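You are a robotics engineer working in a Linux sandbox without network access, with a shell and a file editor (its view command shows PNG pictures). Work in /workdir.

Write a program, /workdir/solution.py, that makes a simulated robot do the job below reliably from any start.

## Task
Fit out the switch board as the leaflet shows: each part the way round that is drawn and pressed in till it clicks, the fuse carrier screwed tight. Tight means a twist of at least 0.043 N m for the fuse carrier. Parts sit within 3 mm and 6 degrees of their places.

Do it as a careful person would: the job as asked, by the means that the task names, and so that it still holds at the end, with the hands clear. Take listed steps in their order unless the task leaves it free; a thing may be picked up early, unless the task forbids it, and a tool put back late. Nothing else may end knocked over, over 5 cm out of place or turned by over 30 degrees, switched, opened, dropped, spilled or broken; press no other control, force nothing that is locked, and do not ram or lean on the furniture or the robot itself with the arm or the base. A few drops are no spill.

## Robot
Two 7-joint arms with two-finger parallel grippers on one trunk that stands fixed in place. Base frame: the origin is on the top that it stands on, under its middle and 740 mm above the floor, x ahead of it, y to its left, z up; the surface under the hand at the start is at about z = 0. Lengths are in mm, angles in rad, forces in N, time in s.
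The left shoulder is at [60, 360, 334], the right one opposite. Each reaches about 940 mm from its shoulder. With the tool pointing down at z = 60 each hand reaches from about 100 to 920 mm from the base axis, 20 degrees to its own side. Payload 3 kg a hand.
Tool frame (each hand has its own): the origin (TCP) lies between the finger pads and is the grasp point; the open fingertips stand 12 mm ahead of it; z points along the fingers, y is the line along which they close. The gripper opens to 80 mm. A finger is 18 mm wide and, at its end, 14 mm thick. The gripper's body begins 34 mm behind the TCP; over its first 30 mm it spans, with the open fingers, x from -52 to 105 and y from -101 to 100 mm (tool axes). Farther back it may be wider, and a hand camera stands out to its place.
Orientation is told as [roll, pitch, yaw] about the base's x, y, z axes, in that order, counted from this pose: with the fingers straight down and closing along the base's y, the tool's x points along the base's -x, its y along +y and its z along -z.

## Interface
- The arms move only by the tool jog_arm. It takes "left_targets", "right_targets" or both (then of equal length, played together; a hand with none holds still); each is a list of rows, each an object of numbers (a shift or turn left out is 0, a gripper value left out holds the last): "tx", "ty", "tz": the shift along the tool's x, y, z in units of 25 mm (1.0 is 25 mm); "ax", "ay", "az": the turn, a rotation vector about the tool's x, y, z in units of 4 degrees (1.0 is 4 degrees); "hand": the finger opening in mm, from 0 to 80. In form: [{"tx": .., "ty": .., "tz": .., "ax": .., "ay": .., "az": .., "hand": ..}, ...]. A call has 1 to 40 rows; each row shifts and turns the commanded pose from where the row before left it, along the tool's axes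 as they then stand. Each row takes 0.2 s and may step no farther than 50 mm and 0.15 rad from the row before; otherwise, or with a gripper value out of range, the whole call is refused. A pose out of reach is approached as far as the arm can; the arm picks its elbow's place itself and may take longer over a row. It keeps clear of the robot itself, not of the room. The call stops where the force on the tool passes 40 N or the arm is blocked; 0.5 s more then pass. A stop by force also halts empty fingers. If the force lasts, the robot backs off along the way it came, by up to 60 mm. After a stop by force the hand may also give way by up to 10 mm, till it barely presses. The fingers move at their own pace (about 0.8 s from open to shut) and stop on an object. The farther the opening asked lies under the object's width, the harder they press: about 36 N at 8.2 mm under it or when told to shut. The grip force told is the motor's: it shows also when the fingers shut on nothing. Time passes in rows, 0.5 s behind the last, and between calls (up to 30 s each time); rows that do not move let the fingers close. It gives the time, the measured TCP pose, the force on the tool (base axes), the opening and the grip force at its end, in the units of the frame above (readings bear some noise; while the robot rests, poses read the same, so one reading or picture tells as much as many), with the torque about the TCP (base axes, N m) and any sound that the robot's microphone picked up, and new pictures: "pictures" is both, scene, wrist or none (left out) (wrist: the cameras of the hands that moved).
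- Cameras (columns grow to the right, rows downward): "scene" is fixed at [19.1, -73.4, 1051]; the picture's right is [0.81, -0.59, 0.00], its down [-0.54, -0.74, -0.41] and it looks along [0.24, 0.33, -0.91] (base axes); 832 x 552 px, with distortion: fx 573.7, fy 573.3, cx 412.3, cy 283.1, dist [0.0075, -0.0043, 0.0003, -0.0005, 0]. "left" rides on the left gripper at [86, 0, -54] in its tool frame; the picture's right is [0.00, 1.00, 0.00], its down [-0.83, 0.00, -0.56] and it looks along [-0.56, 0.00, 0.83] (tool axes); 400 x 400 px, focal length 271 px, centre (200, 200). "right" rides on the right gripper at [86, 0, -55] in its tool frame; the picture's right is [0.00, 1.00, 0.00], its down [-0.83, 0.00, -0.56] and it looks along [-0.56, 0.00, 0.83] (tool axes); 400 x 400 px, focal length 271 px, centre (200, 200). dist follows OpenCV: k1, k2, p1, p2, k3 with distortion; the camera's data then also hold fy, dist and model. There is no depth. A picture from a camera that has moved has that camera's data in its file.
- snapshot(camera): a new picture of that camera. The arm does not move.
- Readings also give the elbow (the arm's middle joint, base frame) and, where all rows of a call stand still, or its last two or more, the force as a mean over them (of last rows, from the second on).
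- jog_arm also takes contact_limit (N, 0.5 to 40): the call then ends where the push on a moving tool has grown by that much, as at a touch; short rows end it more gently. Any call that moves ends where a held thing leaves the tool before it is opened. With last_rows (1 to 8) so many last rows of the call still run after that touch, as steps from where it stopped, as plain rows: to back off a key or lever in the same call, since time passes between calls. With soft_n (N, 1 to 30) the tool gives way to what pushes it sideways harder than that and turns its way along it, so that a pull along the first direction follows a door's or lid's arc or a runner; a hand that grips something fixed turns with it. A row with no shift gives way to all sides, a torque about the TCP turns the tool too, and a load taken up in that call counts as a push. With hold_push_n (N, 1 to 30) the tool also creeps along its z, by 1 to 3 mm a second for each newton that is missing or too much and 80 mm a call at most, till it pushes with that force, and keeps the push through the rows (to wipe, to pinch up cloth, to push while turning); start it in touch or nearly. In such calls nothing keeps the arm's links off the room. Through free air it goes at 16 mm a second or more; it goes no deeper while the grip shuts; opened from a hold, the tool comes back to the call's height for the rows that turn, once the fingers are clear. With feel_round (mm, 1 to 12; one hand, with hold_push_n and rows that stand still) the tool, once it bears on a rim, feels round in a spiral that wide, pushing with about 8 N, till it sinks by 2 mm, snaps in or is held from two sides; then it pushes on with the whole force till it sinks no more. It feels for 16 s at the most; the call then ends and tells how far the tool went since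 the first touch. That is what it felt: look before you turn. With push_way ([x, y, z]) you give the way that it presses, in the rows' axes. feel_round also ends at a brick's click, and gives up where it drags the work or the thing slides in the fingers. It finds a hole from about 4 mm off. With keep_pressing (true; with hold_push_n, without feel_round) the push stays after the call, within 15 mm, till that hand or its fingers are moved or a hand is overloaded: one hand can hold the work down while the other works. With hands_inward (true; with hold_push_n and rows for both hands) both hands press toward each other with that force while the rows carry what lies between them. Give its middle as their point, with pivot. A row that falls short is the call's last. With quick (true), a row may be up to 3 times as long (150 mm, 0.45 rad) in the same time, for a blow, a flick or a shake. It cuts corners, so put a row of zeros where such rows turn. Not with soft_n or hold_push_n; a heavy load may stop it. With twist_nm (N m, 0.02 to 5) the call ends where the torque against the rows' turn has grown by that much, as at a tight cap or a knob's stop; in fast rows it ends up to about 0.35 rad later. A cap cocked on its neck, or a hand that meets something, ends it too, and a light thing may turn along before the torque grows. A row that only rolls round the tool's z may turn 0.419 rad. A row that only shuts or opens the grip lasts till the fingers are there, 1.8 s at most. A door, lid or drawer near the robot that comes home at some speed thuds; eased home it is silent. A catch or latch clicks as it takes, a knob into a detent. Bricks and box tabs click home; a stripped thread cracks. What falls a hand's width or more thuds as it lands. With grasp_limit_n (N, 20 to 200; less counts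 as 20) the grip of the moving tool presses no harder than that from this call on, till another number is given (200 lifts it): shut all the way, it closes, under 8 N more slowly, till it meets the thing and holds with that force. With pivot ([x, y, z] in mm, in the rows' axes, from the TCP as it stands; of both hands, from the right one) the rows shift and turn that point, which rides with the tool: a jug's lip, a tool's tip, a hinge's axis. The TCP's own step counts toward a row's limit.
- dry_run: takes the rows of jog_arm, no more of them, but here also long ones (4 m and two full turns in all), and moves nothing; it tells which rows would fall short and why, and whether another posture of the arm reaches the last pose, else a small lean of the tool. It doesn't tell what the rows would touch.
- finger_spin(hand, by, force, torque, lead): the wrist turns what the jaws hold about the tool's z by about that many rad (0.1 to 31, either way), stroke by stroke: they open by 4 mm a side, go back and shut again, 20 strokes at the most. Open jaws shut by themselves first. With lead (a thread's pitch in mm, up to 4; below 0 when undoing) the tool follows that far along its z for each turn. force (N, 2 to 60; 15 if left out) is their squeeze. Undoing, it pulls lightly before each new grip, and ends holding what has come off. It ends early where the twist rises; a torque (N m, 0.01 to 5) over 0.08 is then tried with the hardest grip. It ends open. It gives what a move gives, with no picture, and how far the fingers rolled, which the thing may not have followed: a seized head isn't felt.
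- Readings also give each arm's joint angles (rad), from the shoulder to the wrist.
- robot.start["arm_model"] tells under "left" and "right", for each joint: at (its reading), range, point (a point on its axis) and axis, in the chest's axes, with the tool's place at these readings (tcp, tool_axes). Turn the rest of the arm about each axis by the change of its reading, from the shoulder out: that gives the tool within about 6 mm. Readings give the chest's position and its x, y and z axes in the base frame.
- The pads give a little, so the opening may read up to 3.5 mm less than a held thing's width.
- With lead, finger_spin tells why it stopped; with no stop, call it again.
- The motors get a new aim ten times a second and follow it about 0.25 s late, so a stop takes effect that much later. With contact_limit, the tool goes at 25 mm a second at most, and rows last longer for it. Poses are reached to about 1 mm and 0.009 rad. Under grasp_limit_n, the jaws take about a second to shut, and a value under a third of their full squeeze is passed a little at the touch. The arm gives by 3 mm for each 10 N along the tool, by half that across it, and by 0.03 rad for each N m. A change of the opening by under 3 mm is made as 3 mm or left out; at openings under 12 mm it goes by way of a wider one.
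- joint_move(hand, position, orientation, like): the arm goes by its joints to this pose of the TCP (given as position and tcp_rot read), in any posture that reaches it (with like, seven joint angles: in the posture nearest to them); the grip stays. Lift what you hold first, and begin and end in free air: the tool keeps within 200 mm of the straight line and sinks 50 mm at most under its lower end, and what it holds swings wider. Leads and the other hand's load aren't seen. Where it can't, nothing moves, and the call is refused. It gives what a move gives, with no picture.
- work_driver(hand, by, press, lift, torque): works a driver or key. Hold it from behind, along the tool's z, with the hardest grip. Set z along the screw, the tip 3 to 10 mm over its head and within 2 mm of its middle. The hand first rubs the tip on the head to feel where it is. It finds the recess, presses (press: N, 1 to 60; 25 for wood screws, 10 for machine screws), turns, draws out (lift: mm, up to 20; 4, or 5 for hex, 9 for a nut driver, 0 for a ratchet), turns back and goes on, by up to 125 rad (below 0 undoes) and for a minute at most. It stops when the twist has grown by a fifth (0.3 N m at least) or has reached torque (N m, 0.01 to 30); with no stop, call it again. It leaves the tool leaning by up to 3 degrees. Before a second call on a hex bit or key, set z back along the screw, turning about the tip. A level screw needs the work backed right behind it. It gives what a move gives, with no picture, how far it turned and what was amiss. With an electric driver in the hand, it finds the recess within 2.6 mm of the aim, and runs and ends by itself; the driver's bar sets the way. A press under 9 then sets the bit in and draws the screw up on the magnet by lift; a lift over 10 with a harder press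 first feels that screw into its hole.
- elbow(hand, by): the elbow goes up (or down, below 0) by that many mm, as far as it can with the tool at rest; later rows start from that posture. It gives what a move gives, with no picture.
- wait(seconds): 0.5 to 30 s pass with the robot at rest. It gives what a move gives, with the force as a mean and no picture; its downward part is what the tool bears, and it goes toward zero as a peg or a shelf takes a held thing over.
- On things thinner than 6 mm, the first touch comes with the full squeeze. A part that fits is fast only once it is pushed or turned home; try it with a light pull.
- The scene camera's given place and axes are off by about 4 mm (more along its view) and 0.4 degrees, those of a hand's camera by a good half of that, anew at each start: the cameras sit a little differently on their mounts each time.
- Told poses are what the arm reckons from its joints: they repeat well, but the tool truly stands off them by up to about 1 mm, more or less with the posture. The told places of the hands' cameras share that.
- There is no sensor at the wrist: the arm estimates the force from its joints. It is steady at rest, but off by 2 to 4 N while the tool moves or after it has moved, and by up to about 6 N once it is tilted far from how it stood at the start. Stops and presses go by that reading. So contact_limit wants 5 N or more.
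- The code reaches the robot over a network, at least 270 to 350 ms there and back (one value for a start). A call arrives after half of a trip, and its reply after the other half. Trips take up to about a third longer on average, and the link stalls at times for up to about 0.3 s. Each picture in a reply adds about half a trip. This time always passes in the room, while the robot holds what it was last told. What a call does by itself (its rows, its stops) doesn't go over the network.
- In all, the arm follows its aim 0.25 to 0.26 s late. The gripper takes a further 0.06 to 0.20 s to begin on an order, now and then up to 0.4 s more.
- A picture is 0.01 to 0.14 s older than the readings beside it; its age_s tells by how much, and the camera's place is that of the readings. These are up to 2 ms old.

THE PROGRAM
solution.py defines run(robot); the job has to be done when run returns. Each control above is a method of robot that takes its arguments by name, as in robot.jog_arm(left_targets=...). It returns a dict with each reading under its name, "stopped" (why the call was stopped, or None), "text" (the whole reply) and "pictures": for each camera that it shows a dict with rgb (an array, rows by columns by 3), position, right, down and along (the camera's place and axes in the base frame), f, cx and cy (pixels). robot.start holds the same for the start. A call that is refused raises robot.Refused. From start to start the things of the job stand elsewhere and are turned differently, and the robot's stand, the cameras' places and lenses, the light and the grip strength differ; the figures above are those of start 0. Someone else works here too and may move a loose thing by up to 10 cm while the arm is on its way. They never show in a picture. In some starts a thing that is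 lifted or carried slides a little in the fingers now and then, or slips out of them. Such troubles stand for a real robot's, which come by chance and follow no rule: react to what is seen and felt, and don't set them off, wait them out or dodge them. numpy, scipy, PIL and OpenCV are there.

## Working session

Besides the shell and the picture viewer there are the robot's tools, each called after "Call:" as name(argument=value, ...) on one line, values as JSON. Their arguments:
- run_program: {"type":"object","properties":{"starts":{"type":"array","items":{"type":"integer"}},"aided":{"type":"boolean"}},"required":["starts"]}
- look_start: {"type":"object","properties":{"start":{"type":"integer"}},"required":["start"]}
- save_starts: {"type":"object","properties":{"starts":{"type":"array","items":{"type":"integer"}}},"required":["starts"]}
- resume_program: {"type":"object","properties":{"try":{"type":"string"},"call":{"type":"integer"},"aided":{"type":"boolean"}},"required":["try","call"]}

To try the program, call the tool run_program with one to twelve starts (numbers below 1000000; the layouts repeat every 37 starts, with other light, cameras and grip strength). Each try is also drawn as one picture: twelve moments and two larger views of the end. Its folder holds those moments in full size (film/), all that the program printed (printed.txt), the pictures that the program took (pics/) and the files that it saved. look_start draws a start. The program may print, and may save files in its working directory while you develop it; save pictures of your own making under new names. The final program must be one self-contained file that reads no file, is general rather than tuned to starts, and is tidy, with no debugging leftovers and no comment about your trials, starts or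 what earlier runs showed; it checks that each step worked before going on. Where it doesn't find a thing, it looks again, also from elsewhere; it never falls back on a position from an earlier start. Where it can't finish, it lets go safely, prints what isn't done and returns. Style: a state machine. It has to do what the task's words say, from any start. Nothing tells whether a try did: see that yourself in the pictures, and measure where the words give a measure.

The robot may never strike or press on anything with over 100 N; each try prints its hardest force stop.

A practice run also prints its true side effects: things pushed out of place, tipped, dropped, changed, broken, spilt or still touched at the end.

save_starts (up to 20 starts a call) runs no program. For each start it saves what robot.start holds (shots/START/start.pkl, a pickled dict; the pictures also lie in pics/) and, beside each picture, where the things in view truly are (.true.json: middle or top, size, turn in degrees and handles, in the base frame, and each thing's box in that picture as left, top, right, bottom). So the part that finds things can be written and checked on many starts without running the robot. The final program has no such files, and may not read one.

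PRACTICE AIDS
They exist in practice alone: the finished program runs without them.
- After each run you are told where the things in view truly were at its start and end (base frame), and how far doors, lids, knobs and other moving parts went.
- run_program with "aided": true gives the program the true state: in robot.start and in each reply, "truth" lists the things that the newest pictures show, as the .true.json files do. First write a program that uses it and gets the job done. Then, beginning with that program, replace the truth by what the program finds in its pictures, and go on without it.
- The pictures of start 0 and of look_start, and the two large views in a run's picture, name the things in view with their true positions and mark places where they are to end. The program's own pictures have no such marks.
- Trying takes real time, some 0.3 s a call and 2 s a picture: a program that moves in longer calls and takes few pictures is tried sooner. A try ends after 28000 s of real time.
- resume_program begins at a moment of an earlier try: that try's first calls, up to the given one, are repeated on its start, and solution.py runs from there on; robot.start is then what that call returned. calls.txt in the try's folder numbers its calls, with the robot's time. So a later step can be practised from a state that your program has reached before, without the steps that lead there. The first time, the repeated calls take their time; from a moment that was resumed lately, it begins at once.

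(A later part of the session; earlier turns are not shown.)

```bash
cd /workdir && wc -l src/*.py dev/*.py && cat src/00_head.py src/10_parts.py
```

```text
    73 src/00_head.py
   165 src/10_parts.py
   223 src/20_vision.py
   328 src/25_room.py
   142 src/30_arm.py
   257 src/35_motion.py
   203 src/40_plan.py
    75 dev/base.py
    25 dev/data.py
    34 dev/det.py
    80 dev/geo.py
    15 dev/geo2.py
    61 dev/geo3.py
    50 dev/kin.py
     3 dev/lib.py
    11 dev/sheet.py
    13 dev/t1.py
    42 dev/t2.py
    19 dev/t3.py
    17 dev/t4.py
    32 dev/t5.py
    37 dev/t6.py
    22 dev/t7.py
  1927 total
"""Fits out the modular switch board with two arms, as its leaflet shows.

Lengths are in mm, angles in rad, poses are 4 x 4 matrices in the base frame.
"""
import copy
import itertools

import cv2
import numpy as np
from scipy.optimize import linear_sum_assignment
from scipy.spatial import ConvexHull
from scipy.spatial.transform import Rotation

# ----------------------------------------------------------------------------
# Geometry
# ----------------------------------------------------------------------------

X, Y, Z = np.eye(3)
DEG = np.pi / 180


def shift(x=0.0, y=0.0, z=0.0):
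    pose = np.eye(4)
    pose[:3, 3] = x, y, z
    return pose


def turn(axis, angle=1.0):
    pose = np.eye(4)
    pose[:3, :3] = Rotation.from_rotvec(np.multiply(axis, angle)).as_matrix()
    return pose


def frame(x, y, z, origin=(0, 0, 0)):
    pose = np.eye(4)
    pose[:3] = np.column_stack([x, y, z, origin])
    pose[:3, :3] = Rotation.from_matrix(pose[:3, :3]).as_matrix()
    return pose


inv = np.linalg.inv


def apply(pose, points):
    return np.asarray(points, float) @ pose[:3, :3].T + pose[:3, 3]


def norm(vectors):
    return np.linalg.norm(vectors, axis=-1)


def unit(vectors):
    return vectors / np.maximum(norm(vectors), 1e-9)[..., None]


def twist(start, end):
    """Shift and rotation vector from one pose to another, in the first one's axes."""
    step = inv(start) @ end
    return np.r_[step[:3, 3], Rotation.from_matrix(step[:3, :3]).as_rotvec()]


def moved(pose, step):
    return pose @ shift(*step[:3]) @ turn(step[3:])


def raised(pose, height):
    return shift(z=height) @ pose


def gap(a, b):
    return norm(a[:3, 3] - b[:3, 3])


# ----------------------------------------------------------------------------
# Shapes of the parts. A part's z points out of the board, its y the way of the
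# plate's arrow. The origin lies in the face on which the part comes to rest.
# ----------------------------------------------------------------------------

def prism(outline, z0, z1):
    return np.array([(x, y, z) for z in (z0, z1) for x, y in outline], float)


def block(width, length, z0, z1, x=0.0, y=0.0):
    corners = itertools.product((x - width / 2, x + width / 2), (y - length / 2, y + length / 2))
    return prism(list(corners), z0, z1)


def disc(diameter, z0, z1, x=0.0, y=0.0, sides=16):
    angles = np.arange(sides) * 2 * np.pi / sides
    return prism(np.c_[x + diameter / 2 * np.cos(angles), y + diameter / 2 * np.sin(angles)], z0, z1)


class Shape:
    """A union of coloured convex solids, with points sampled along its edges."""

    def __init__(self, solids, spacing=2.0):
        self.solids = solids
        self.colours = np.array([colour for _, colour in solids] + ["table"])
        self.corners = np.vstack([points for points, _ in solids])
        self.low, self.high = self.corners.min(0), self.corners.max(0)
        self.middle = (self.low + self.high) / 2
        hulls = [ConvexHull(points) for points, _ in solids]
        self.telltales = {paint: 0.12 * hull.volume ** (2 / 3) for (_, paint), hull in zip(solids, hulls)
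                          if hull.volume > 2500}
        planes = [np.unique(hull.equations.round(5) + 0.0, axis=0) for hull in hulls]
        self.first = np.cumsum([0] + [len(p) for p in planes[:-1]])
        self.planes = np.vstack(planes)
        self.owner = np.repeat(np.arange(len(solids)), [len(p) for p in planes])
        self.edges = self.sample_edges(hulls, spacing)

    def sample_edges(self, hulls, spacing):
        """Rows of point, tangent and the two faces' normals; seams are left out."""
        rows = []
        for hull in hulls:
            for i, j in np.ndindex(hull.neighbors.shape):
                n1, n2 = hull.equations[[i, hull.neighbors[i, j]], :3]
                a, b = hull.points[np.delete(hull.simplices[i], j)]
                if i < hull.neighbors[i, j] and n1 @ n2 < 0.9999 and norm(b - a) > 0.3:
                    count = max(1, int(norm(b - a) / spacing))
                    rows += [np.r_[a + (b - a) * (k + 0.5) / count, unit(b - a), n1, n2] for k in range(count)]
        rows = np.array(rows).reshape(-1, 4, 3)
        point, _, n1, n2 = rows.transpose(1, 0, 2)
        own = self.colour_at(point - 0.02 * (n1 + n2))
        beside = [self.colour_at(point + 0.02 * way) for way in (n1 - n2, n2 - n1)]
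        return rows[(beside[0] != own) & (beside[1] != own)]

    def colour_at(self, points):
        depth = np.maximum.reduceat(points @ self.planes[:, :3].T + self.planes[:, 3], self.first, axis=1)
        return self.colours[np.where(depth.min(1) < 0, depth.argmin(1), -1)]

    def cast(self, eye, rays):
        """How many ray lengths from the eye each ray meets the shape, and the colour and normal there."""
        rate = rays @ self.planes[:, :3].T
        rate[abs(rate) < 1e-9] = 1e-9
        reach = -(self.planes[:, :3] @ eye + self.planes[:, 3]) / rate
        entries = np.where(rate < 0, reach, 0)
        enter = np.maximum.reduceat(entries, self.first, axis=1)
        leave = np.minimum.reduceat(np.where(rate > 0, reach, np.inf), self.first, axis=1)
        enter[enter >= leave] = np.inf
        nearest, solid = enter.min(1), enter.argmin(1)
        face = np.where(self.owner == solid[:, None], entries, -1).argmax(1)
        return nearest, self.colours[np.where(np.isfinite(nearest), solid, -1)], self.planes[face, :3]


PITCH, ROW, SLOT = 23.4, 37.0, 40.4
FLANGE, FLANGE_LENGTH = 8.0, 46.0
BODY, BODY_LENGTH = 24.0, 40.0
PLATE_SIZE, PLATE_THICK, RIM = (184.0, 160.0), 8.0, 8.0
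BOX_HEIGHT, WALL = 50.0, 12.0
PRINT = 0.1


def module(units, colour, *details):
    width = units * PITCH - 3.4
    body = np.vstack([block(width, BODY_LENGTH, 3 - BODY, 0), block(width - 4, BODY_LENGTH, -BODY, 3 - BODY)])
    return Shape([(body, "dark"), (block(units * PITCH - 0.4, FLANGE_LENGTH, 0, FLANGE), colour), *details])


def switch(colour, mark):
    wedge = np.vstack([block(18, 20, FLANGE, FLANGE + 1, y=10), [(-9, 20, FLANGE + 4), (9, 20, FLANGE + 4)]])
    return module(1, colour, (wedge, colour), (block(18, 20, FLANGE, FLANGE + 1, y=-10), colour),
                  (block(13, 7, FLANGE + 1, FLANGE + 1 + PRINT, y=-13), mark))


def dot(diameter, x, y):
    return disc(diameter, FLANGE, FLANGE + PRINT, x, y, sides=12), "dark"


def label(width, length, y, colour):
    return block(width, length, FLANGE, FLANGE + PRINT, y=y), colour


def walls(width, length, thick, z0, z1):
    return ([block(width, thick, z0, z1, y=s * (length - thick) / 2) for s in (-1, 1)]
            + [block(thick, length - 2 * thick, z0, z1, x=s * (width - thick) / 2) for s in (-1, 1)])


def back_box():
    lower, upper = walls(*PLATE_SIZE, WALL, 6, BOX_HEIGHT - 3), walls(*PLATE_SIZE, WALL - 2, 6, BOX_HEIGHT)
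    solids = [block(*PLATE_SIZE, 0, 6)] + [np.vstack(pair) for pair in zip(lower, upper)]
    return Shape([(solid, "wood") for solid in solids], spacing=5.0)


def grid_plate():
    width, length = PLATE_SIZE
    slot, rib, z0 = SLOT, 3.0, -PLATE_THICK
    side = width / 2 - 3 * PITCH + rib / 2
    border = length / 2 - ROW - slot / 2
    bars = [block(width, 2 * ROW - slot, z0, 0)]
    for s in (-1, 1):
        bars.append(block(width, border, z0, 0, y=s * (length - border) / 2))
        bars += [block(side, slot, z0, 0, x=e * (width - side) / 2, y=s * ROW) for e in (-1, 1)]
        bars += [block(rib, slot, z0, 0, x=s * k * PITCH, y=s * ROW) for k in (-2, -1, 0, 1)]
    arrow = [prism([(-9, -2), (9, -2), (0, 7)], 0, PRINT), block(6.4, 5, 0, PRINT, y=-4.5)]
    rim = walls(width - 2 * WALL - 1, length - 2 * WALL - 1, 4, z0 - RIM, z0)
    return Shape([(bar, "grey") for bar in rim + bars] + [(part, "red") for part in arrow], spacing=4.0)


SHAPES = {
    "back box": back_box(),
    "grid plate": grid_plate(),
    "white switch": switch("white", "red"),
    "red switch": switch("red", "white"),
    "pilot lamp": module(1, "white", (block(13, 28, FLANGE, FLANGE + 2), "green")),
    "fuse holder": module(1, "dark", dot(6, 0, 0), label(14, 5, -17, "yellow")),
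    "charging port": module(1, "blue", label(13, 4, 8, "dark"), label(13, 4, -8, "dark")),
    "socket": module(2, "white", dot(7.5, 0, 11), dot(5.5, -9.5, -11), dot(5.5, 9.5, -11)),
    "fan regulator": module(2, "white", (np.vstack([disc(6, FLANGE, FLANGE + 8), [(0, 0, FLANGE + 11)]]), "steel"),
                            *[dot(1.6 + 0.66 * k, 18 * np.cos((215 - 50 * k) * DEG), 18 * np.sin((215 - 50 * k) * DEG))
                              for k in range(6)]),
    "fuse carrier": Shape([(disc(5, -20, -15), "steel"), (disc(5, -4, 0), "steel"), (disc(16, 0, 15), "orange")]),
    "knob": Shape([(disc(27.6, 0, 16), "dark")]),
    "fuse stand": Shape([(block(40, 40, 0, 24), "tan"), (disc(6, 24, 24 + PRINT), "dark")]),
}


OPEN, FINGERTIP = 80.0, 12.0


def finger_solids(opening):
    """The pads, tips and flaring shanks of both fingers, in the tool frame."""
    tip = block(19, 15, -11, FINGERTIP, y=opening / 2 + 7)
    shank = np.vstack([block(19, 6, -11, -10, y=opening / 2 + 12), block(23, 26, -34, -25, y=opening / 2 + 14)])
    return [points * (1, side, 1) for points in (tip, shank) for side in (-1, 1)]


def finger_pads():
    """The dark pads of the open fingers, without the edges of their grooved faces."""
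    pads = Shape([(block(17.4, 9.5, -5.3, 9.7, y=side * (OPEN + 9.5) / 2), "dark") for side in (-1, 1)]
                 + [(block(17, 1, -6, -5.3, y=side * (OPEN / 2 + 8.6)), "white") for side in (-1, 1)], spacing=0.7)
    _, y, z = pads.edges[:, 0].T
    pads.edges = pads.edges[(abs(y) > OPEN / 2 + 3) & (z > -5.4) & ((z > -5.2) | (abs(y) < OPEN / 2 + 8.3))]
    return pads


PADS = finger_pads()
```

```bash
cd /workdir && cat src/20_vision.py
```

```text
# ----------------------------------------------------------------------------
# Pictures
# ----------------------------------------------------------------------------

# The tints that each paint passes through: lit, shaded, then in gloss or bounced light.
# A tint is three logarithms relative to the bench: brightness, red to green, blue to green.
PAINTS = {
    "table": ((0.2, 0.01, -0.01), (-0.55, 0.03, -0.03), (-0.3, -0.07, 0.07), (0.1, -0.06, 0.06)),
    "wood": ((-0.08, 0.06, 0.0), (-1.05, 0.23, -0.3)),
    "tan": ((0.4, -0.01, -0.17), (-0.65, 0.09, -0.3)),
    "dark": ((-0.3, -0.23, 0.23), (-1.4, -0.11, 0.09), (-1.9, 0.0, 0.0), (-1.15, 0.02, -0.03)),
    "grey": ((0.5, -0.25, 0.25), (-0.6, -0.2, 0.18)),
    "steel": ((0.6, -0.2, 0.18), (-0.1, -0.19, 0.15)),
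    "white": ((0.95, -0.22, 0.2), (-0.1, -0.16, 0.13), (0.3, -0.22, 0.2)),
    "red": ((0.1, 0.8, 0.17), (-0.75, 0.95, -0.05)),
    "blue": ((0.15, -0.6, 0.75), (-0.85, -0.45, 0.68)),
    "green": ((-0.2, -0.85, -0.35), (-0.95, -0.72, -0.55)),
    "orange": ((0.3, 0.39, -0.55), (-0.6, 0.47, -0.8)),
    "yellow": ((0.4, -0.07, -0.65), (-0.7, 0.0, -0.58)),
}


def tints(rgb):
    logs = np.log(rgb + 6.0)
    return np.stack([np.log(rgb.mean(-1) + 6.0), logs[..., 0] - logs[..., 1], logs[..., 2] - logs[..., 1]], -1)


def likeness(tint, paint):
    """How well tints match a paint in any light, from 0 to 1."""
    stops = np.float32(PAINTS[paint])
    vivid = norm(stops[:2, 1:].mean(0) - (-0.2, 0.18))
    spread = np.float32([0.17, *[0.05 + 0.16 * max(vivid - 0.3, 0)] * 2])
    squares = np.inf
    for start, end in zip(stops, stops[1:]):
        offset, span = (tint - start) / spread, (end - start) / spread
        offset -= np.clip(offset @ span / (span @ span), 0, 1)[..., None] * span
        squares = np.minimum(squares, (offset ** 2).sum(-1))
    return (1 + squares / 6) ** -2.5


def sample(image, pixels):
    """An image's values at an array of (column, row) places; 0 outside."""
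    return cv2.remap(image, np.float32(pixels), None, cv2.INTER_LINEAR)


def fill_hull(image, pixels, value):
    cv2.fillConvexPoly(image, cv2.convexHull(np.int32(np.clip(pixels, -2000, 2000) * 16)), value, shift=4)


class View:
    """One picture of a hand's camera."""

    def __init__(self, hand, picture):
        self.hand, self.tool, self.opening = hand, hand.pose, hand.opening
        self.told = frame(picture["right"], picture["down"], picture["along"], picture["position"])
        self.focal, self.centre = picture["f"], np.array([picture["cx"], picture["cy"]]) - 0.5
        self.image = cv2.GaussianBlur(np.float32(picture["rgb"]), (0, 0), 0.7)
        self.clear = np.ones(self.image.shape[:2], np.float32)

    @property
    def camera(self):
        return self.told @ self.hand.mount

    @property
    def eye(self):
        return self.camera[:3, 3]

    def project(self, points):
        local = apply(inv(self.camera), points)
        return local[..., :2] / np.maximum(local[..., 2:], 1.0) * self.focal + self.centre

    def behind(self, *solids):
        """This picture without what convex solids hide."""
        mask, view = np.ones_like(self.clear), copy.copy(self)
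        for points in solids:
            fill_hull(mask, self.project(points), 0)
        view.clear = self.clear * cv2.erode(mask, np.ones((5, 5)))
        return view

    def behind_fingers(self):
        return self.behind(*[apply(self.tool, points) for points in finger_solids(self.opening)])

    def shows(self, points):
        return sample(self.clear, self.project(points)[None])[0] > 0.99

    def tints_at(self, points):
        """Tints relative to the bench at a grid of points, and which of them are in sight."""
        pixels = self.project(points)
        return tints(sample(self.image, pixels)) - np.float32(self.hand.bench), sample(self.clear, pixels) > 0.99

    def shade(self, paints, upward):
        """The colours that faces of these paints should have, by how far they face upward."""
        lit, shaded = np.array([PAINTS[paint][:2] for paint in paints]).reshape(-1, 2, 3).transpose(1, 0, 2)
        tint = shaded + (lit - shaded) * np.clip(upward, 0, 1)[:, None] + self.hand.bench
        ratios = np.exp(tint[:, [1, 1, 2]] * (1, 0, 1))
        return ratios / ratios.mean(1, keepdims=True) * np.exp(tint[:, :1])


def bench_tint(views):
    """The tint of the bench before the robot, as one camera sees it."""
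    points = np.stack(np.broadcast_arrays(np.arange(140, 430, 4.0)[:, None], np.arange(-330, 360, 4.0), 0.0), -1)
    pixels = [view.project(points) for view in views]
    tint = np.vstack([tints(sample(view.image, at))[sample(view.clear, at) > 0.99] for view, at in zip(views, pixels)])
    warmth = tint[:, 1] - tint[:, 2]
    return np.median(tint[abs(warmth - np.percentile(warmth, 60)) < 0.13], 0)


def calibrate(hand, views):
    """Learns how a hand's camera sees the bench, and from the finger pads how it sits on its mount."""
    hand.bench, hand.mount = bench_tint(views), np.eye(4)
    view = copy.copy(views[0])
    view.image, view.clear = np.median([each.image for each in views], 0), np.ones_like(view.clear)
    starts = [view.tool @ shift(x, y) for x in (-5, 0, 5) for y in (-3, 3)]
    fits = [fit(PADS, start, [view], (8, 8, 8, 1e-4, 1e-4, 1e-4), view.tool, (14, 9, 5, 3, 2, 2), "white") for start in starts]
    pose = max(fits, key=lambda result: result[1])[0]
    pose, support = fit(PADS, pose, [view], (3, 3, 3, 0.003, 0.003, 0.003), view.tool, (2, 2), "white")
    if support > 0.45:
        hand.mount = inv(view.told) @ view.tool @ inv(pose) @ view.told


def find_edges(shape, pose, view, reach, backdrop):
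    """For each edge point in sight: where it is, how far off it shows (px), how clearly, and px per mm of shift."""
    eye = apply(inv(pose), view.eye)
    point, tangent, n1, n2 = shape.edges.transpose(1, 0, 2)
    rays = point - eye
    across = unit(np.cross(rays, tangent))
    chosen = view.shows(apply(pose, point)) & (abs((unit(rays) * tangent).sum(1)) < 0.95)
    chosen[chosen] = shape.cast(eye, rays[chosen])[0] > 1 - 0.15 / norm(rays[chosen])
    point, across, rays = point[chosen], across[chosen], rays[chosen]
    if not len(point):
        return np.zeros((0, 3)), np.zeros(0), np.zeros(0), np.zeros((0, 3))
    colours, outline = [], False
    for side in (-0.3, 0.3):
        depth, paints, normals = shape.cast(eye, rays + side * across)
        missed = np.isinf(depth)
        colours.append(view.shade(np.where(missed, backdrop or "table", paints),
                                  np.where(missed, 0.75, normals @ pose[2, :3])))
        outline = outline | missed
    step = colours[1] - colours[0]
    unsure = (outline & (backdrop is None)) | (norm(step) < 15)
    useful = outline | ~unsure
    places = apply(pose, point)
    pixels = view.project(places)
    rates = np.stack([view.project(places + 0.01 * axis) - pixels for axis in (X, Y, Z)], 1) / 0.01
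    along = unit(np.einsum("ni,nij->nj", tangent[chosen] @ pose[:3, :3].T, rates))
    normal = along[:, ::-1] * (-1, 1)
    normal *= np.sign(np.einsum("ni,nij,nj->n", across @ pose[:3, :3].T, rates, normal))[:, None]
    offsets = np.arange(-reach - 1, reach + 1.01, 0.5)
    line = pixels[:, None] + normal[:, None] * offsets[:, None]
    profile = sum(sample(view.image, line + k * along[:, None]) for k in (-1, 0, 1)) / 3
    slope = profile[:, 2:] - profile[:, :-2]
    slope = np.where(unsure[:, None], norm(slope), (slope * unit(step)[:, None]).sum(-1))
    before, middle, after, offsets = slope[:, :-2], slope[:, 1:-1], slope[:, 2:], offsets[2:-2]
    peaks = np.where((middle >= before) & (middle > after), np.maximum(middle, 0), 0)
    best = np.arange(len(peaks)), (peaks * np.exp(-(offsets / reach) ** 2)).argmax(1)
    fine = 0.25 * (before - after)[best] / np.minimum((before - 2 * middle + after)[best], -1e-6)
    useful &= sample(view.clear, line).min(1) > 0.99
    found = (places, offsets[best[1]] + np.clip(fine, -0.25, 0.25), np.minimum(peaks[best] / 12, 1) ** 2,
             np.einsum("nij,nj->ni", rates, normal))
    return tuple(values[useful] for values in found)


def fit(shape, guess, views, slack, axes=np.eye(4), reaches=(6, 4, 3, 2, 2, 1.5, 1.5), backdrop="table"):
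    """The pose near a guess whose edges match the pictures, and the share of edges that do.

    slack tells how far the guess may be off along and about the given axes.
    """
    pivot = axes.copy()
    pivot[:3, 3] = apply(guess, shape.middle)
    stiffness, change, pose, support = 1 / np.square(slack), np.zeros(6), guess, 0.0
    for reach in reaches:
        found = [find_edges(shape, pose, view, reach, backdrop) for view in views]
        places, offsets, clearness, rates = (np.concatenate(column) for column in zip(*found))
        if len(places) < 8:
            return guess, 0.0
        rates = rates @ pivot[:3, :3]
        jacobian = np.c_[rates, np.cross(apply(inv(pivot), places) - change[:3], rates)]
        step = np.zeros(6)
        for scale in (reach / 2, reach / 3, reach / 4):
            weighted = jacobian.T * clearness / (1 + ((offsets - jacobian @ step) / scale) ** 2)
            step = np.linalg.solve(weighted @ jacobian + np.diag(stiffness), weighted @ offsets - stiffness * change)
        change += step
        pose = moved(pivot, change) @ inv(pivot) @ guess
        support = np.mean((abs(offsets - jacobian @ step) < 0.8) & (clearness > 0.1))
    return pose, support


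def rate_guesses(guesses, views, cell, offsets=np.zeros((1, 3)), radius=40.0):
    """How well painted (shape, pose) guesses, shifted by each offset, match the pictures.

    Gives the matching area in mm^2 (less what contradicts), and the area of each guess.
    """
    middle = np.mean([apply(pose, shape.middle) for shape, pose in guesses], 0)
    paints = ["table", *sorted({paint for shape, _ in guesses for _, paint in shape.solids})]
    half = int(radius / cell)
    wide = half + int(norm(offsets).max() / cell) + 1
    scores, areas = np.zeros((len(guesses), len(offsets))), np.zeros(len(guesses))
    for view in views:
        ahead = unit(middle - view.eye)
        right = unit(np.cross(view.camera[:3, 1], ahead))
        sight, distance = frame(right, np.cross(ahead, right), ahead, view.eye), norm(middle - view.eye)
        steps = np.arange(-wide, wide + 1) * cell
        tint, seen = view.tints_at(apply(sight, np.stack(np.broadcast_arrays(steps, steps[:, None], distance), -1)))
        likes = np.array([likeness(tint, paint) for paint in paints])
        likes /= np.maximum(likes.max(0), 0.25)
        gains = likes - likes[0] - (1 - np.maximum(likes, likes[0])) / 2
        gains[0] = 0.6 * (likes[0] - 1)
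        windows = np.lib.stride_tricks.sliding_window_view(np.float32(gains * seen), (2 * half + 1,) * 2, (1, 2))
        column, row = np.round(offsets @ sight[:3, :2] / cell).astype(int).T + wide - half
        labels = np.zeros((len(guesses), 2 * half + 1, 2 * half + 1), np.uint8)
        for label, (shape, pose) in zip(labels, guesses):
            placing = inv(sight) @ pose
            height = inv(placing)[2, 3]
            for points, paint in sorted(shape.solids, key=lambda solid: -abs(solid[0][:, 2].mean() - height)):
                local = apply(placing, points)
                fill_hull(label, local[:, :2] / local[:, 2:] * distance / cell + half, paints.index(paint) + 1)
            label[(cv2.dilate(label, np.ones((2 * round(3 / cell) + 1,) * 2)) > 0) & (label == 0)] = 1
        for k, window in enumerate(windows):
            scores += np.float32(labels == k + 1).reshape(len(labels), -1) @ window[row, column].reshape(len(row), -1).T
        areas += (labels > 1).sum((1, 2))
    return scores * cell ** 2 / len(views), areas * cell ** 2 / len(views)
```

```bash
cd /workdir && cat src/25_room.py
```

```text
# ----------------------------------------------------------------------------
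# What lies on the bench
# ----------------------------------------------------------------------------

class Obstacle:
    """A box with rounded edges."""

    def __init__(self, pose, half, rounding=0.0):
        self.pose, self.half, self.rounding = pose, np.asarray(half, float), rounding

    @classmethod
    def between(cls, low, high, rounding=0.0, pose=np.eye(4)):
        return cls(pose @ shift(*np.add(low, high) / 2), np.subtract(high, low) / 2, rounding)

    def distance(self, points):
        beyond = abs((points - self.pose[:3, 3]) @ self.pose[:3, :3]) - self.half
        return norm(np.maximum(beyond, 0)) + np.minimum(beyond.max(-1), 0) - self.rounding

    def hides(self, points, eye):
        """Whether it stands between the eye and each point."""
        start, half = apply(inv(self.pose), eye), self.half + 0.8 * self.rounding
        rays = (points - eye) @ self.pose[:3, :3] + 1e-9
        near, far = (-start - np.sign(rays) * half) / rays, (-start + np.sign(rays) * half) / rays
        return np.maximum(near.max(-1), 0) < np.minimum(far.min(-1), 1)

    def corners(self):
        return apply(self.pose, np.array(list(itertools.product((-1, 1), repeat=3))) * self.half)


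def robot_body(shoulders):
    """The camera mast and the arms' feet, with the berth that the robot gives them."""
    parts = [Obstacle.between((0, 0, -50), (0, 0, 20), 58), Obstacle.between((-80, -25, 85), (70, 25, 106), 14),
             Obstacle.between((-130, -20, 100), (15, 20, 1100), 14)]
    for x, y, _ in shoulders:
        parts += [Obstacle.between((x, y, -50), (x, y, 220), 82),
                  Obstacle.between((x - 150, y - 92, -50), (x + 25, y + 92, 25), 10),
                  Obstacle.between((x - 150, y - 70, 0), (x, y + 70, 130), 14)]
    return parts


def leaflet(foot, width=420.0):
    """A sheet that leans back from the middle of its foot."""
    return Obstacle.between((0, -width / 2, -170), (330, width / 2, 0), pose=foot @ turn(Y, -54 * DEG))


class Thing:
    """One part of the job, and where it was seen last."""

    def __init__(self, kind, pose, sure=True):
        self.kind, self.pose, self.sure = kind, pose, sure
        self.shape = SHAPES[kind]

    @property
    def middle(self):
        return apply(self.pose, self.shape.middle)

    def obstacle(self):
        return Obstacle.between(self.shape.low, self.shape.high, pose=self.pose)


ON_BENCH = (6, 6, 0.3, 0.002, 0.002, 0.2)
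BIG_PARTS = ["back box", "grid plate"]
SMALL_PARTS = ["white switch"] * 4 + ["fan regulator", "socket", "red switch", "pilot lamp", "fuse holder",
                                      "charging port", "fuse carrier", "knob", "fuse stand"]
LOOKALIKES = [("white switch", "pilot lamp"), ("socket", "fan regulator"), ("red switch",), ("charging port",),
              ("fuse holder",), ("knob",), ("fuse carrier",), ("fuse stand",)]
MODULE_RESTS = [np.eye(4), turn(Y, -86 * DEG), turn(X, 83 * DEG), turn(X, np.pi)]
RESTS = {"knob": [np.eye(4)], "fuse stand": [np.eye(4)], "fuse carrier": [turn(Y, -np.pi / 2), turn(X, np.pi)]}


def rested(shape, rotation, place):
    """The pose of a shape, turned so, that lies on the bench with its middle over a place."""
    x, y, _ = apply(rotation, shape.middle)
    return shift(place[0] - x, place[1] - y, -apply(rotation, shape.corners)[:, 2].min()) @ rotation


def spins(kind):
    """The turns about its own axis that change a part's marks but not its outline."""
    count = {"socket": 4, "fan regulator": 4, "white switch": 2, "red switch": 2, "fuse holder": 2}.get(kind, 1)
    return [turn(Z, 2 * np.pi * k / count) for k in range(count)]


def tell_apart(kinds, pose, views):
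    """For each of some parts with one outline: (score, quality, pose) of the way round that fits best."""
    guesses = [(kind, pose @ spin) for kind in kinds for spin in spins(kind)]
    scores, areas = rate_guesses([(SHAPES[kind], pose) for kind, pose in guesses], views, 0.6)
    return {guesses[i][0]: (scores[i, 0], scores[i, 0] / areas[i], guesses[i][1]) for i in np.argsort(scores[:, 0])}


def identify(place, views, span=15.0, groups=LOOKALIKES):
    """What may lie near a place: for each kind of part (score, quality, pose)."""
    steps = np.arange(-span - 16, span + 17, 2.0)
    patch = np.stack(np.broadcast_arrays(place[0] + steps, place[1] + steps[:, None], 12.0), -1)
    seen = [view.tints_at(patch) for view in views]
    area = {paint: 4 * max(((likeness(tint, paint) > np.maximum(likeness(tint, "table"), 0.3)) & clear).sum()
                           for tint, clear in seen) for paint in PAINTS}
    guesses = []
    for group in groups:
        shape = SHAPES[group[0]]
        if all(area[paint] > least for paint, least in shape.telltales.items()):
            for rest in RESTS.get(group[0], MODULE_RESTS):
                yaws = np.arange(0, 180 if abs(rest[2, 2]) > 0.9 else 360, 15) * DEG
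                guesses += [(group, rested(shape, turn(Z, yaw) @ rest, place)) for yaw in yaws]
    if not guesses:
        return {}
    steps = np.arange(-span, span + 1, 2.0)
    offsets = np.array([(x, y, 0) for x in steps for y in steps])
    scores, areas = rate_guesses([(SHAPES[group[0]], pose) for group, pose in guesses], views, 1.8, offsets)
    best, tried, results = scores.max(1), [], {}
    for i in np.argsort(-best):
        group, pose = guesses[i]
        if len(tried) == 4 or best[i] < 0.7 * best.max():
            break
        if best[i] < 0.25 * areas[i] or any(g == group and norm(twist(p, pose)[3:]) < 0.6 for g, p in tried):
            continue
        tried.append((group, pose))
        pose = shift(*offsets[scores[i].argmax()]) @ pose
        pose, support = fit(SHAPES[group[0]], pose, views, ON_BENCH, reaches=(4, 3, 2, 1.5))
        for kind, (score, quality, pose) in tell_apart(group, pose, views).items():
            if score * (1 + support) > results.get(kind, (0,))[0]:
                results[kind] = score * (1 + support), quality, pose
    return results


def best_of(results):
    return max(results, key=lambda kind: results[kind][0])


class Chart:
    """Pictures laid flat on a level plane over the bench."""

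    CELL = 3.0
    XS, YS = np.arange(-30, 720, CELL), np.arange(-500, 960, CELL)

    def __init__(self, views, height, screens=()):
        self.points = np.stack(np.broadcast_arrays(self.XS[:, None], self.YS, height), -1)
        self.tints, self.seen = (np.array(layers) for layers in zip(*[view.tints_at(self.points) for view in views]))
        for view, seen in zip(views, self.seen):
            behind = view.eye + (self.points - view.eye) * view.eye[2] / (view.eye[2] - height)
            for screen in screens:
                seen[seen] = ~screen.hides(behind[seen], view.eye)
        self.known = self.seen.any(0)

    def like(self, paint):
        values = np.zeros(self.seen.shape, np.float32)
        values[self.seen] = likeness(self.tints[self.seen], paint)
        return values

    def mean(self, values):
        return np.float32((values * self.seen).sum(0) / np.maximum(self.seen.sum(0), 1))

    def bare(self):
        """Where any picture shows the bench."""
        table = self.like("table")
        shares = table / np.maximum(np.maximum(table, self.like("tan")), 0.4)
        return np.max([cv2.GaussianBlur(share, (0, 0), 0.8) for share in shares], 0) > 0.6

    def search(self, values, pattern, radius, yaws):
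        """The best match of a turned pattern at each cell, from -1 to 1, and its turn."""
        steps = np.arange(-int(radius / self.CELL), int(radius / self.CELL) + 1) * self.CELL
        x, y = np.meshgrid(steps, steps, indexing="ij")
        scores = []
        for yaw in yaws:
            weights = np.float32(pattern(x * np.cos(yaw) + y * np.sin(yaw), y * np.cos(yaw) - x * np.sin(yaw)))
            weights /= 2 * np.where(weights > 0, weights[weights > 0].sum(), -weights[weights < 0].sum())
            scores.append(cv2.filter2D(np.float32(values), -1, weights, borderType=cv2.BORDER_CONSTANT))
        return np.max(scores, 0), yaws[np.argmax(scores, 0)]

    def peaks(self, scores, least, apart):
        """Cells of the best scores, best first."""
        scores = scores.copy()
        while scores.max() > least:
            cell = np.unravel_index(scores.argmax(), scores.shape)
            yield cell
            scores[norm(self.points - self.points[cell]) < apart] = least


def beyond_plate(u, v):
    return np.maximum(abs(u) - PLATE_SIZE[0] / 2, abs(v) - PLATE_SIZE[1] / 2)


def best_fit(shape, chart, values, pattern, views, height):
    """The pose of the box or the plate among the likely places in a chart, or None."""
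    scores, yaws = chart.search(values, pattern, 135, np.arange(0, 180, 3) * DEG)
    found = []
    for cell in itertools.islice(chart.peaks(scores, 0.1, 30), 3):
        guess = shift(*chart.points[cell][:2], height) @ turn(Z, yaws[cell])
        near = [view for view in views if view.shows(apply(guess, shape.corners)).mean() > 0.2]
        if near:
            found += [fit(shape, guess @ turn(Z, half), near, ON_BENCH) for half in (0, np.pi)]
    pose, support = max(found, key=lambda result: result[1], default=(None, 0))
    return pose if support > 0.35 else None


def find_box(views):
    """Finds the box by the shaded walls inside its rim."""
    chart = Chart(views, BOX_HEIGHT)
    brightness, red, blue = np.moveaxis(chart.tints, -1, 0)
    shaded = (chart.seen & (brightness < -0.6) & (red - blue > 0.15)).any(0)

    def rim(u, v):
        beyond = beyond_plate(u, v)
        return 1.0 * ((beyond < -WALL) & (beyond > -WALL - 9)) - ((beyond > 3 - WALL) & (beyond < -1))

    return best_fit(SHAPES["back box"], chart, (2.0 * shaded - 1) * chart.known, rim, views, 0)


def find_plate(shape, views, height):
    """Finds the plate, its top at this height, by its grey face."""
    chart = Chart(views, height)

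    def face(u, v):
        beyond = beyond_plate(u, v)
        slots = (abs(abs(v) - ROW) < BODY_LENGTH / 2) & (abs(u) < 3 * PITCH)
        return np.where(beyond < 0, ~slots, -1.0 * (beyond < 10))

    grey = (chart.tints[..., 0] > -0.1) & (chart.tints[..., 1] - chart.tints[..., 2] < -0.28)
    pose = best_fit(shape, chart, chart.mean(2.0 * grey - 1), face, views, height)
    return None if pose is None else arrow_way(pose, views)


def arrow_way(pose, views):
    """The plate's pose, turned if need be so that its y runs the way of the arrow: the head is the wider end."""
    x, y = np.meshgrid(np.arange(-10, 10.1, 0.5), np.arange(-8, 8.1, 0.5))
    points = np.stack([x, y, np.full_like(x, PRINT / 2)], -1)
    arrow = 1.0 * (SHAPES["grid plate"].colour_at(points.reshape(-1, 3)) == "red").reshape(x.shape)
    vote = 0.0
    for view in views:
        tint, seen = view.tints_at(apply(pose, points))
        vote += seen.all() * (tint[..., 1] * (arrow - arrow[::-1])).sum() / gap(view.camera, pose) ** 3
    return pose if vote > 0 else pose @ turn(Z, np.pi)


class Room:
    """All that the arms must keep clear of."""

    def __init__(self, shoulders, camera):
        self.body = robot_body(shoulders)
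        self.walls = [Obstacle.between((725, -2000, 0), (2000, 2000, 2000)), Obstacle(shift(*camera), (0, 0, 0), 90),
                      Obstacle.between((-2000, -2000, 0), (2000, -610, 2000))]
        self.leaflets = [leaflet(shift(440), 3000)]
        self.neighbour = Obstacle.between((0, -600, 0), (725, 2000, 115))
        self.edge = None
        self.things, self.clutter, self.refuted = [], [], []

    def obstacles(self, ignore=()):
        return (self.body + self.walls + self.leaflets + [self.neighbour] + self.clutter
                + [thing.obstacle() for thing in self.things if thing not in ignore])

    def chart_furniture(self, views):
        """Finds the leaflets and the edge to the neighbouring bench."""
        chart = Chart(views, 0.0, self.body + [thing.obstacle() for thing in self.things])
        bare = chart.bare()
        shares = bare.sum(0) / np.maximum(chart.known.sum(0), 1)
        ends = chart.YS[(shares < 0.12) & (chart.known.sum(0) > 60) & (chart.YS > 300)]
        self.edge = edge = ends[0] if len(ends) else chart.YS[-1]
        self.neighbour = Obstacle.between((0, edge + 85, 0), (725, 2000, 115))
        self.leaflets = [leaflet(shift(430, edge + 1100), 2000)]

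        def foot(u, v):
            before, beside = (u < 0) & (u > -15), (u > 0) & (u < 70) & (abs(v) < 240)
            return np.where(abs(v) < 210, ((u > 0) & (u < 50)) - 1.0 * before, -0.7 * beside)

        chart.known[:, chart.YS > edge - 10] = False
        scores, yaws = chart.search(chart.known * (1 - 2.0 * bare), foot, 240, np.arange(-8, 8.1, 1) * DEG)
        seen = cv2.blur(np.float32(chart.known), (int(420 / chart.CELL), 3), borderType=cv2.BORDER_CONSTANT)
        scores *= (abs(chart.points[..., 0] - 500) < 110) * (chart.points[..., 1] < edge) / np.maximum(seen, 0.3) ** 0.5
        self.leaflets += [leaflet(shift(*chart.points[cell]) @ turn(Z, yaws[cell]))
                          for cell in chart.peaks(scores, 0.36, 400)]

    def screens(self):
        """What may hide a small part from a camera."""
        return self.body + self.leaflets + [thing.obstacle() for thing in self.things if thing.kind in BIG_PARTS]

    def in_sight(self, place, views, count):
        """The nearest of the pictures that show a place and its surroundings."""
        ring = place + 22 * np.array([X, -X, Y, -Y, 0.5 * Z])
        ranked = []
        for view in views:
            free = view.shows(ring) & ~np.any([screen.hides(ring, view.eye) for screen in self.screens()], 0)
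            if free[-1] and free.sum() >= 3:
                ranked.append((norm(view.eye - place) + 150 * (~free).sum(), view))
        return [view for _, view in sorted(ranked, key=lambda pair: pair[0])[:count]]

    def plausible(self, results):
        """Those findings that match well enough, lie in nothing else and were not refuted by a closer look."""
        kept = {}
        for kind, result in results.items():
            middle = Thing(kind, result[2]).middle
            if (result[1] > 0.3 and all(screen.distance(middle) + screen.rounding / 4 > 3 for screen in self.screens())
                    and all(norm(middle - place) > 12 for place in self.refuted)):
                kept[kind] = result
        return kept

    def chart_parts(self, views, kinds):
        """Adds those of the wanted small parts that the pictures show; gives the boxes round all else."""
        chart = Chart(views, 10.0, self.screens())
        x, y = chart.points[..., 0], chart.points[..., 1]
        taken = chart.known & ~chart.bare() & (y < self.edge - 5) & (x > 20) & (x < 670)
        for thing in self.things:
            taken &= thing.obstacle().distance(chart.points) > 8
        blobs = cv2.GaussianBlur(np.float32(taken), (0, 0), 2.5) - 0.6 * cv2.GaussianBlur(np.float32(taken), (0, 0), 9)
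        sightings = []
        for cell in chart.peaks(blobs, 0.12, 34):
            near = self.in_sight(chart.points[cell], views, 3)
            results = self.plausible(identify(chart.points[cell], near)) if near else {}
            if results:
                kind = best_of(results)
                sightings.append((results[kind][0], Thing(kind, results[kind][2]).middle, results))
        places, distinct = [thing.middle for thing in self.things], []
        for _, middle, results in sorted(sightings, key=lambda sighting: -sighting[0]):
            if all(norm(middle - place) > 28 for place in places):
                places.append(middle)
                distinct.append(results)
        values = np.array([[results[kind][0] * results[kind][1] ** 2 if kind in results else 0 for kind in kinds]
                           for results in distinct]).reshape(len(distinct), len(kinds))
        for i, j in zip(*linear_sum_assignment(values, maximize=True)):
            if values[i, j] > 0:
                score, quality, pose = distinct[i][kinds[j]]
                rival = max([result[0] for kind, result in distinct[i].items() if kind != kinds[j]], default=0)
                self.things.append(Thing(kinds[j], pose, sure=quality > 0.42 and rival < 0.95 * score))
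                taken &= self.things[-1].obstacle().distance(chart.points) > 12
        count, labels = cv2.connectedComponents(cv2.morphologyEx(np.uint8(taken), cv2.MORPH_OPEN, np.ones((3, 3))))
        boxes = [cv2.minAreaRect(np.float32(chart.points[labels == label][:, :2])) for label in range(1, count)]
        return [Obstacle(shift(*middle) @ turn(Z, angle * DEG), (*np.add(size, 4) / 2, 22))
                for middle, size, angle in boxes]
```

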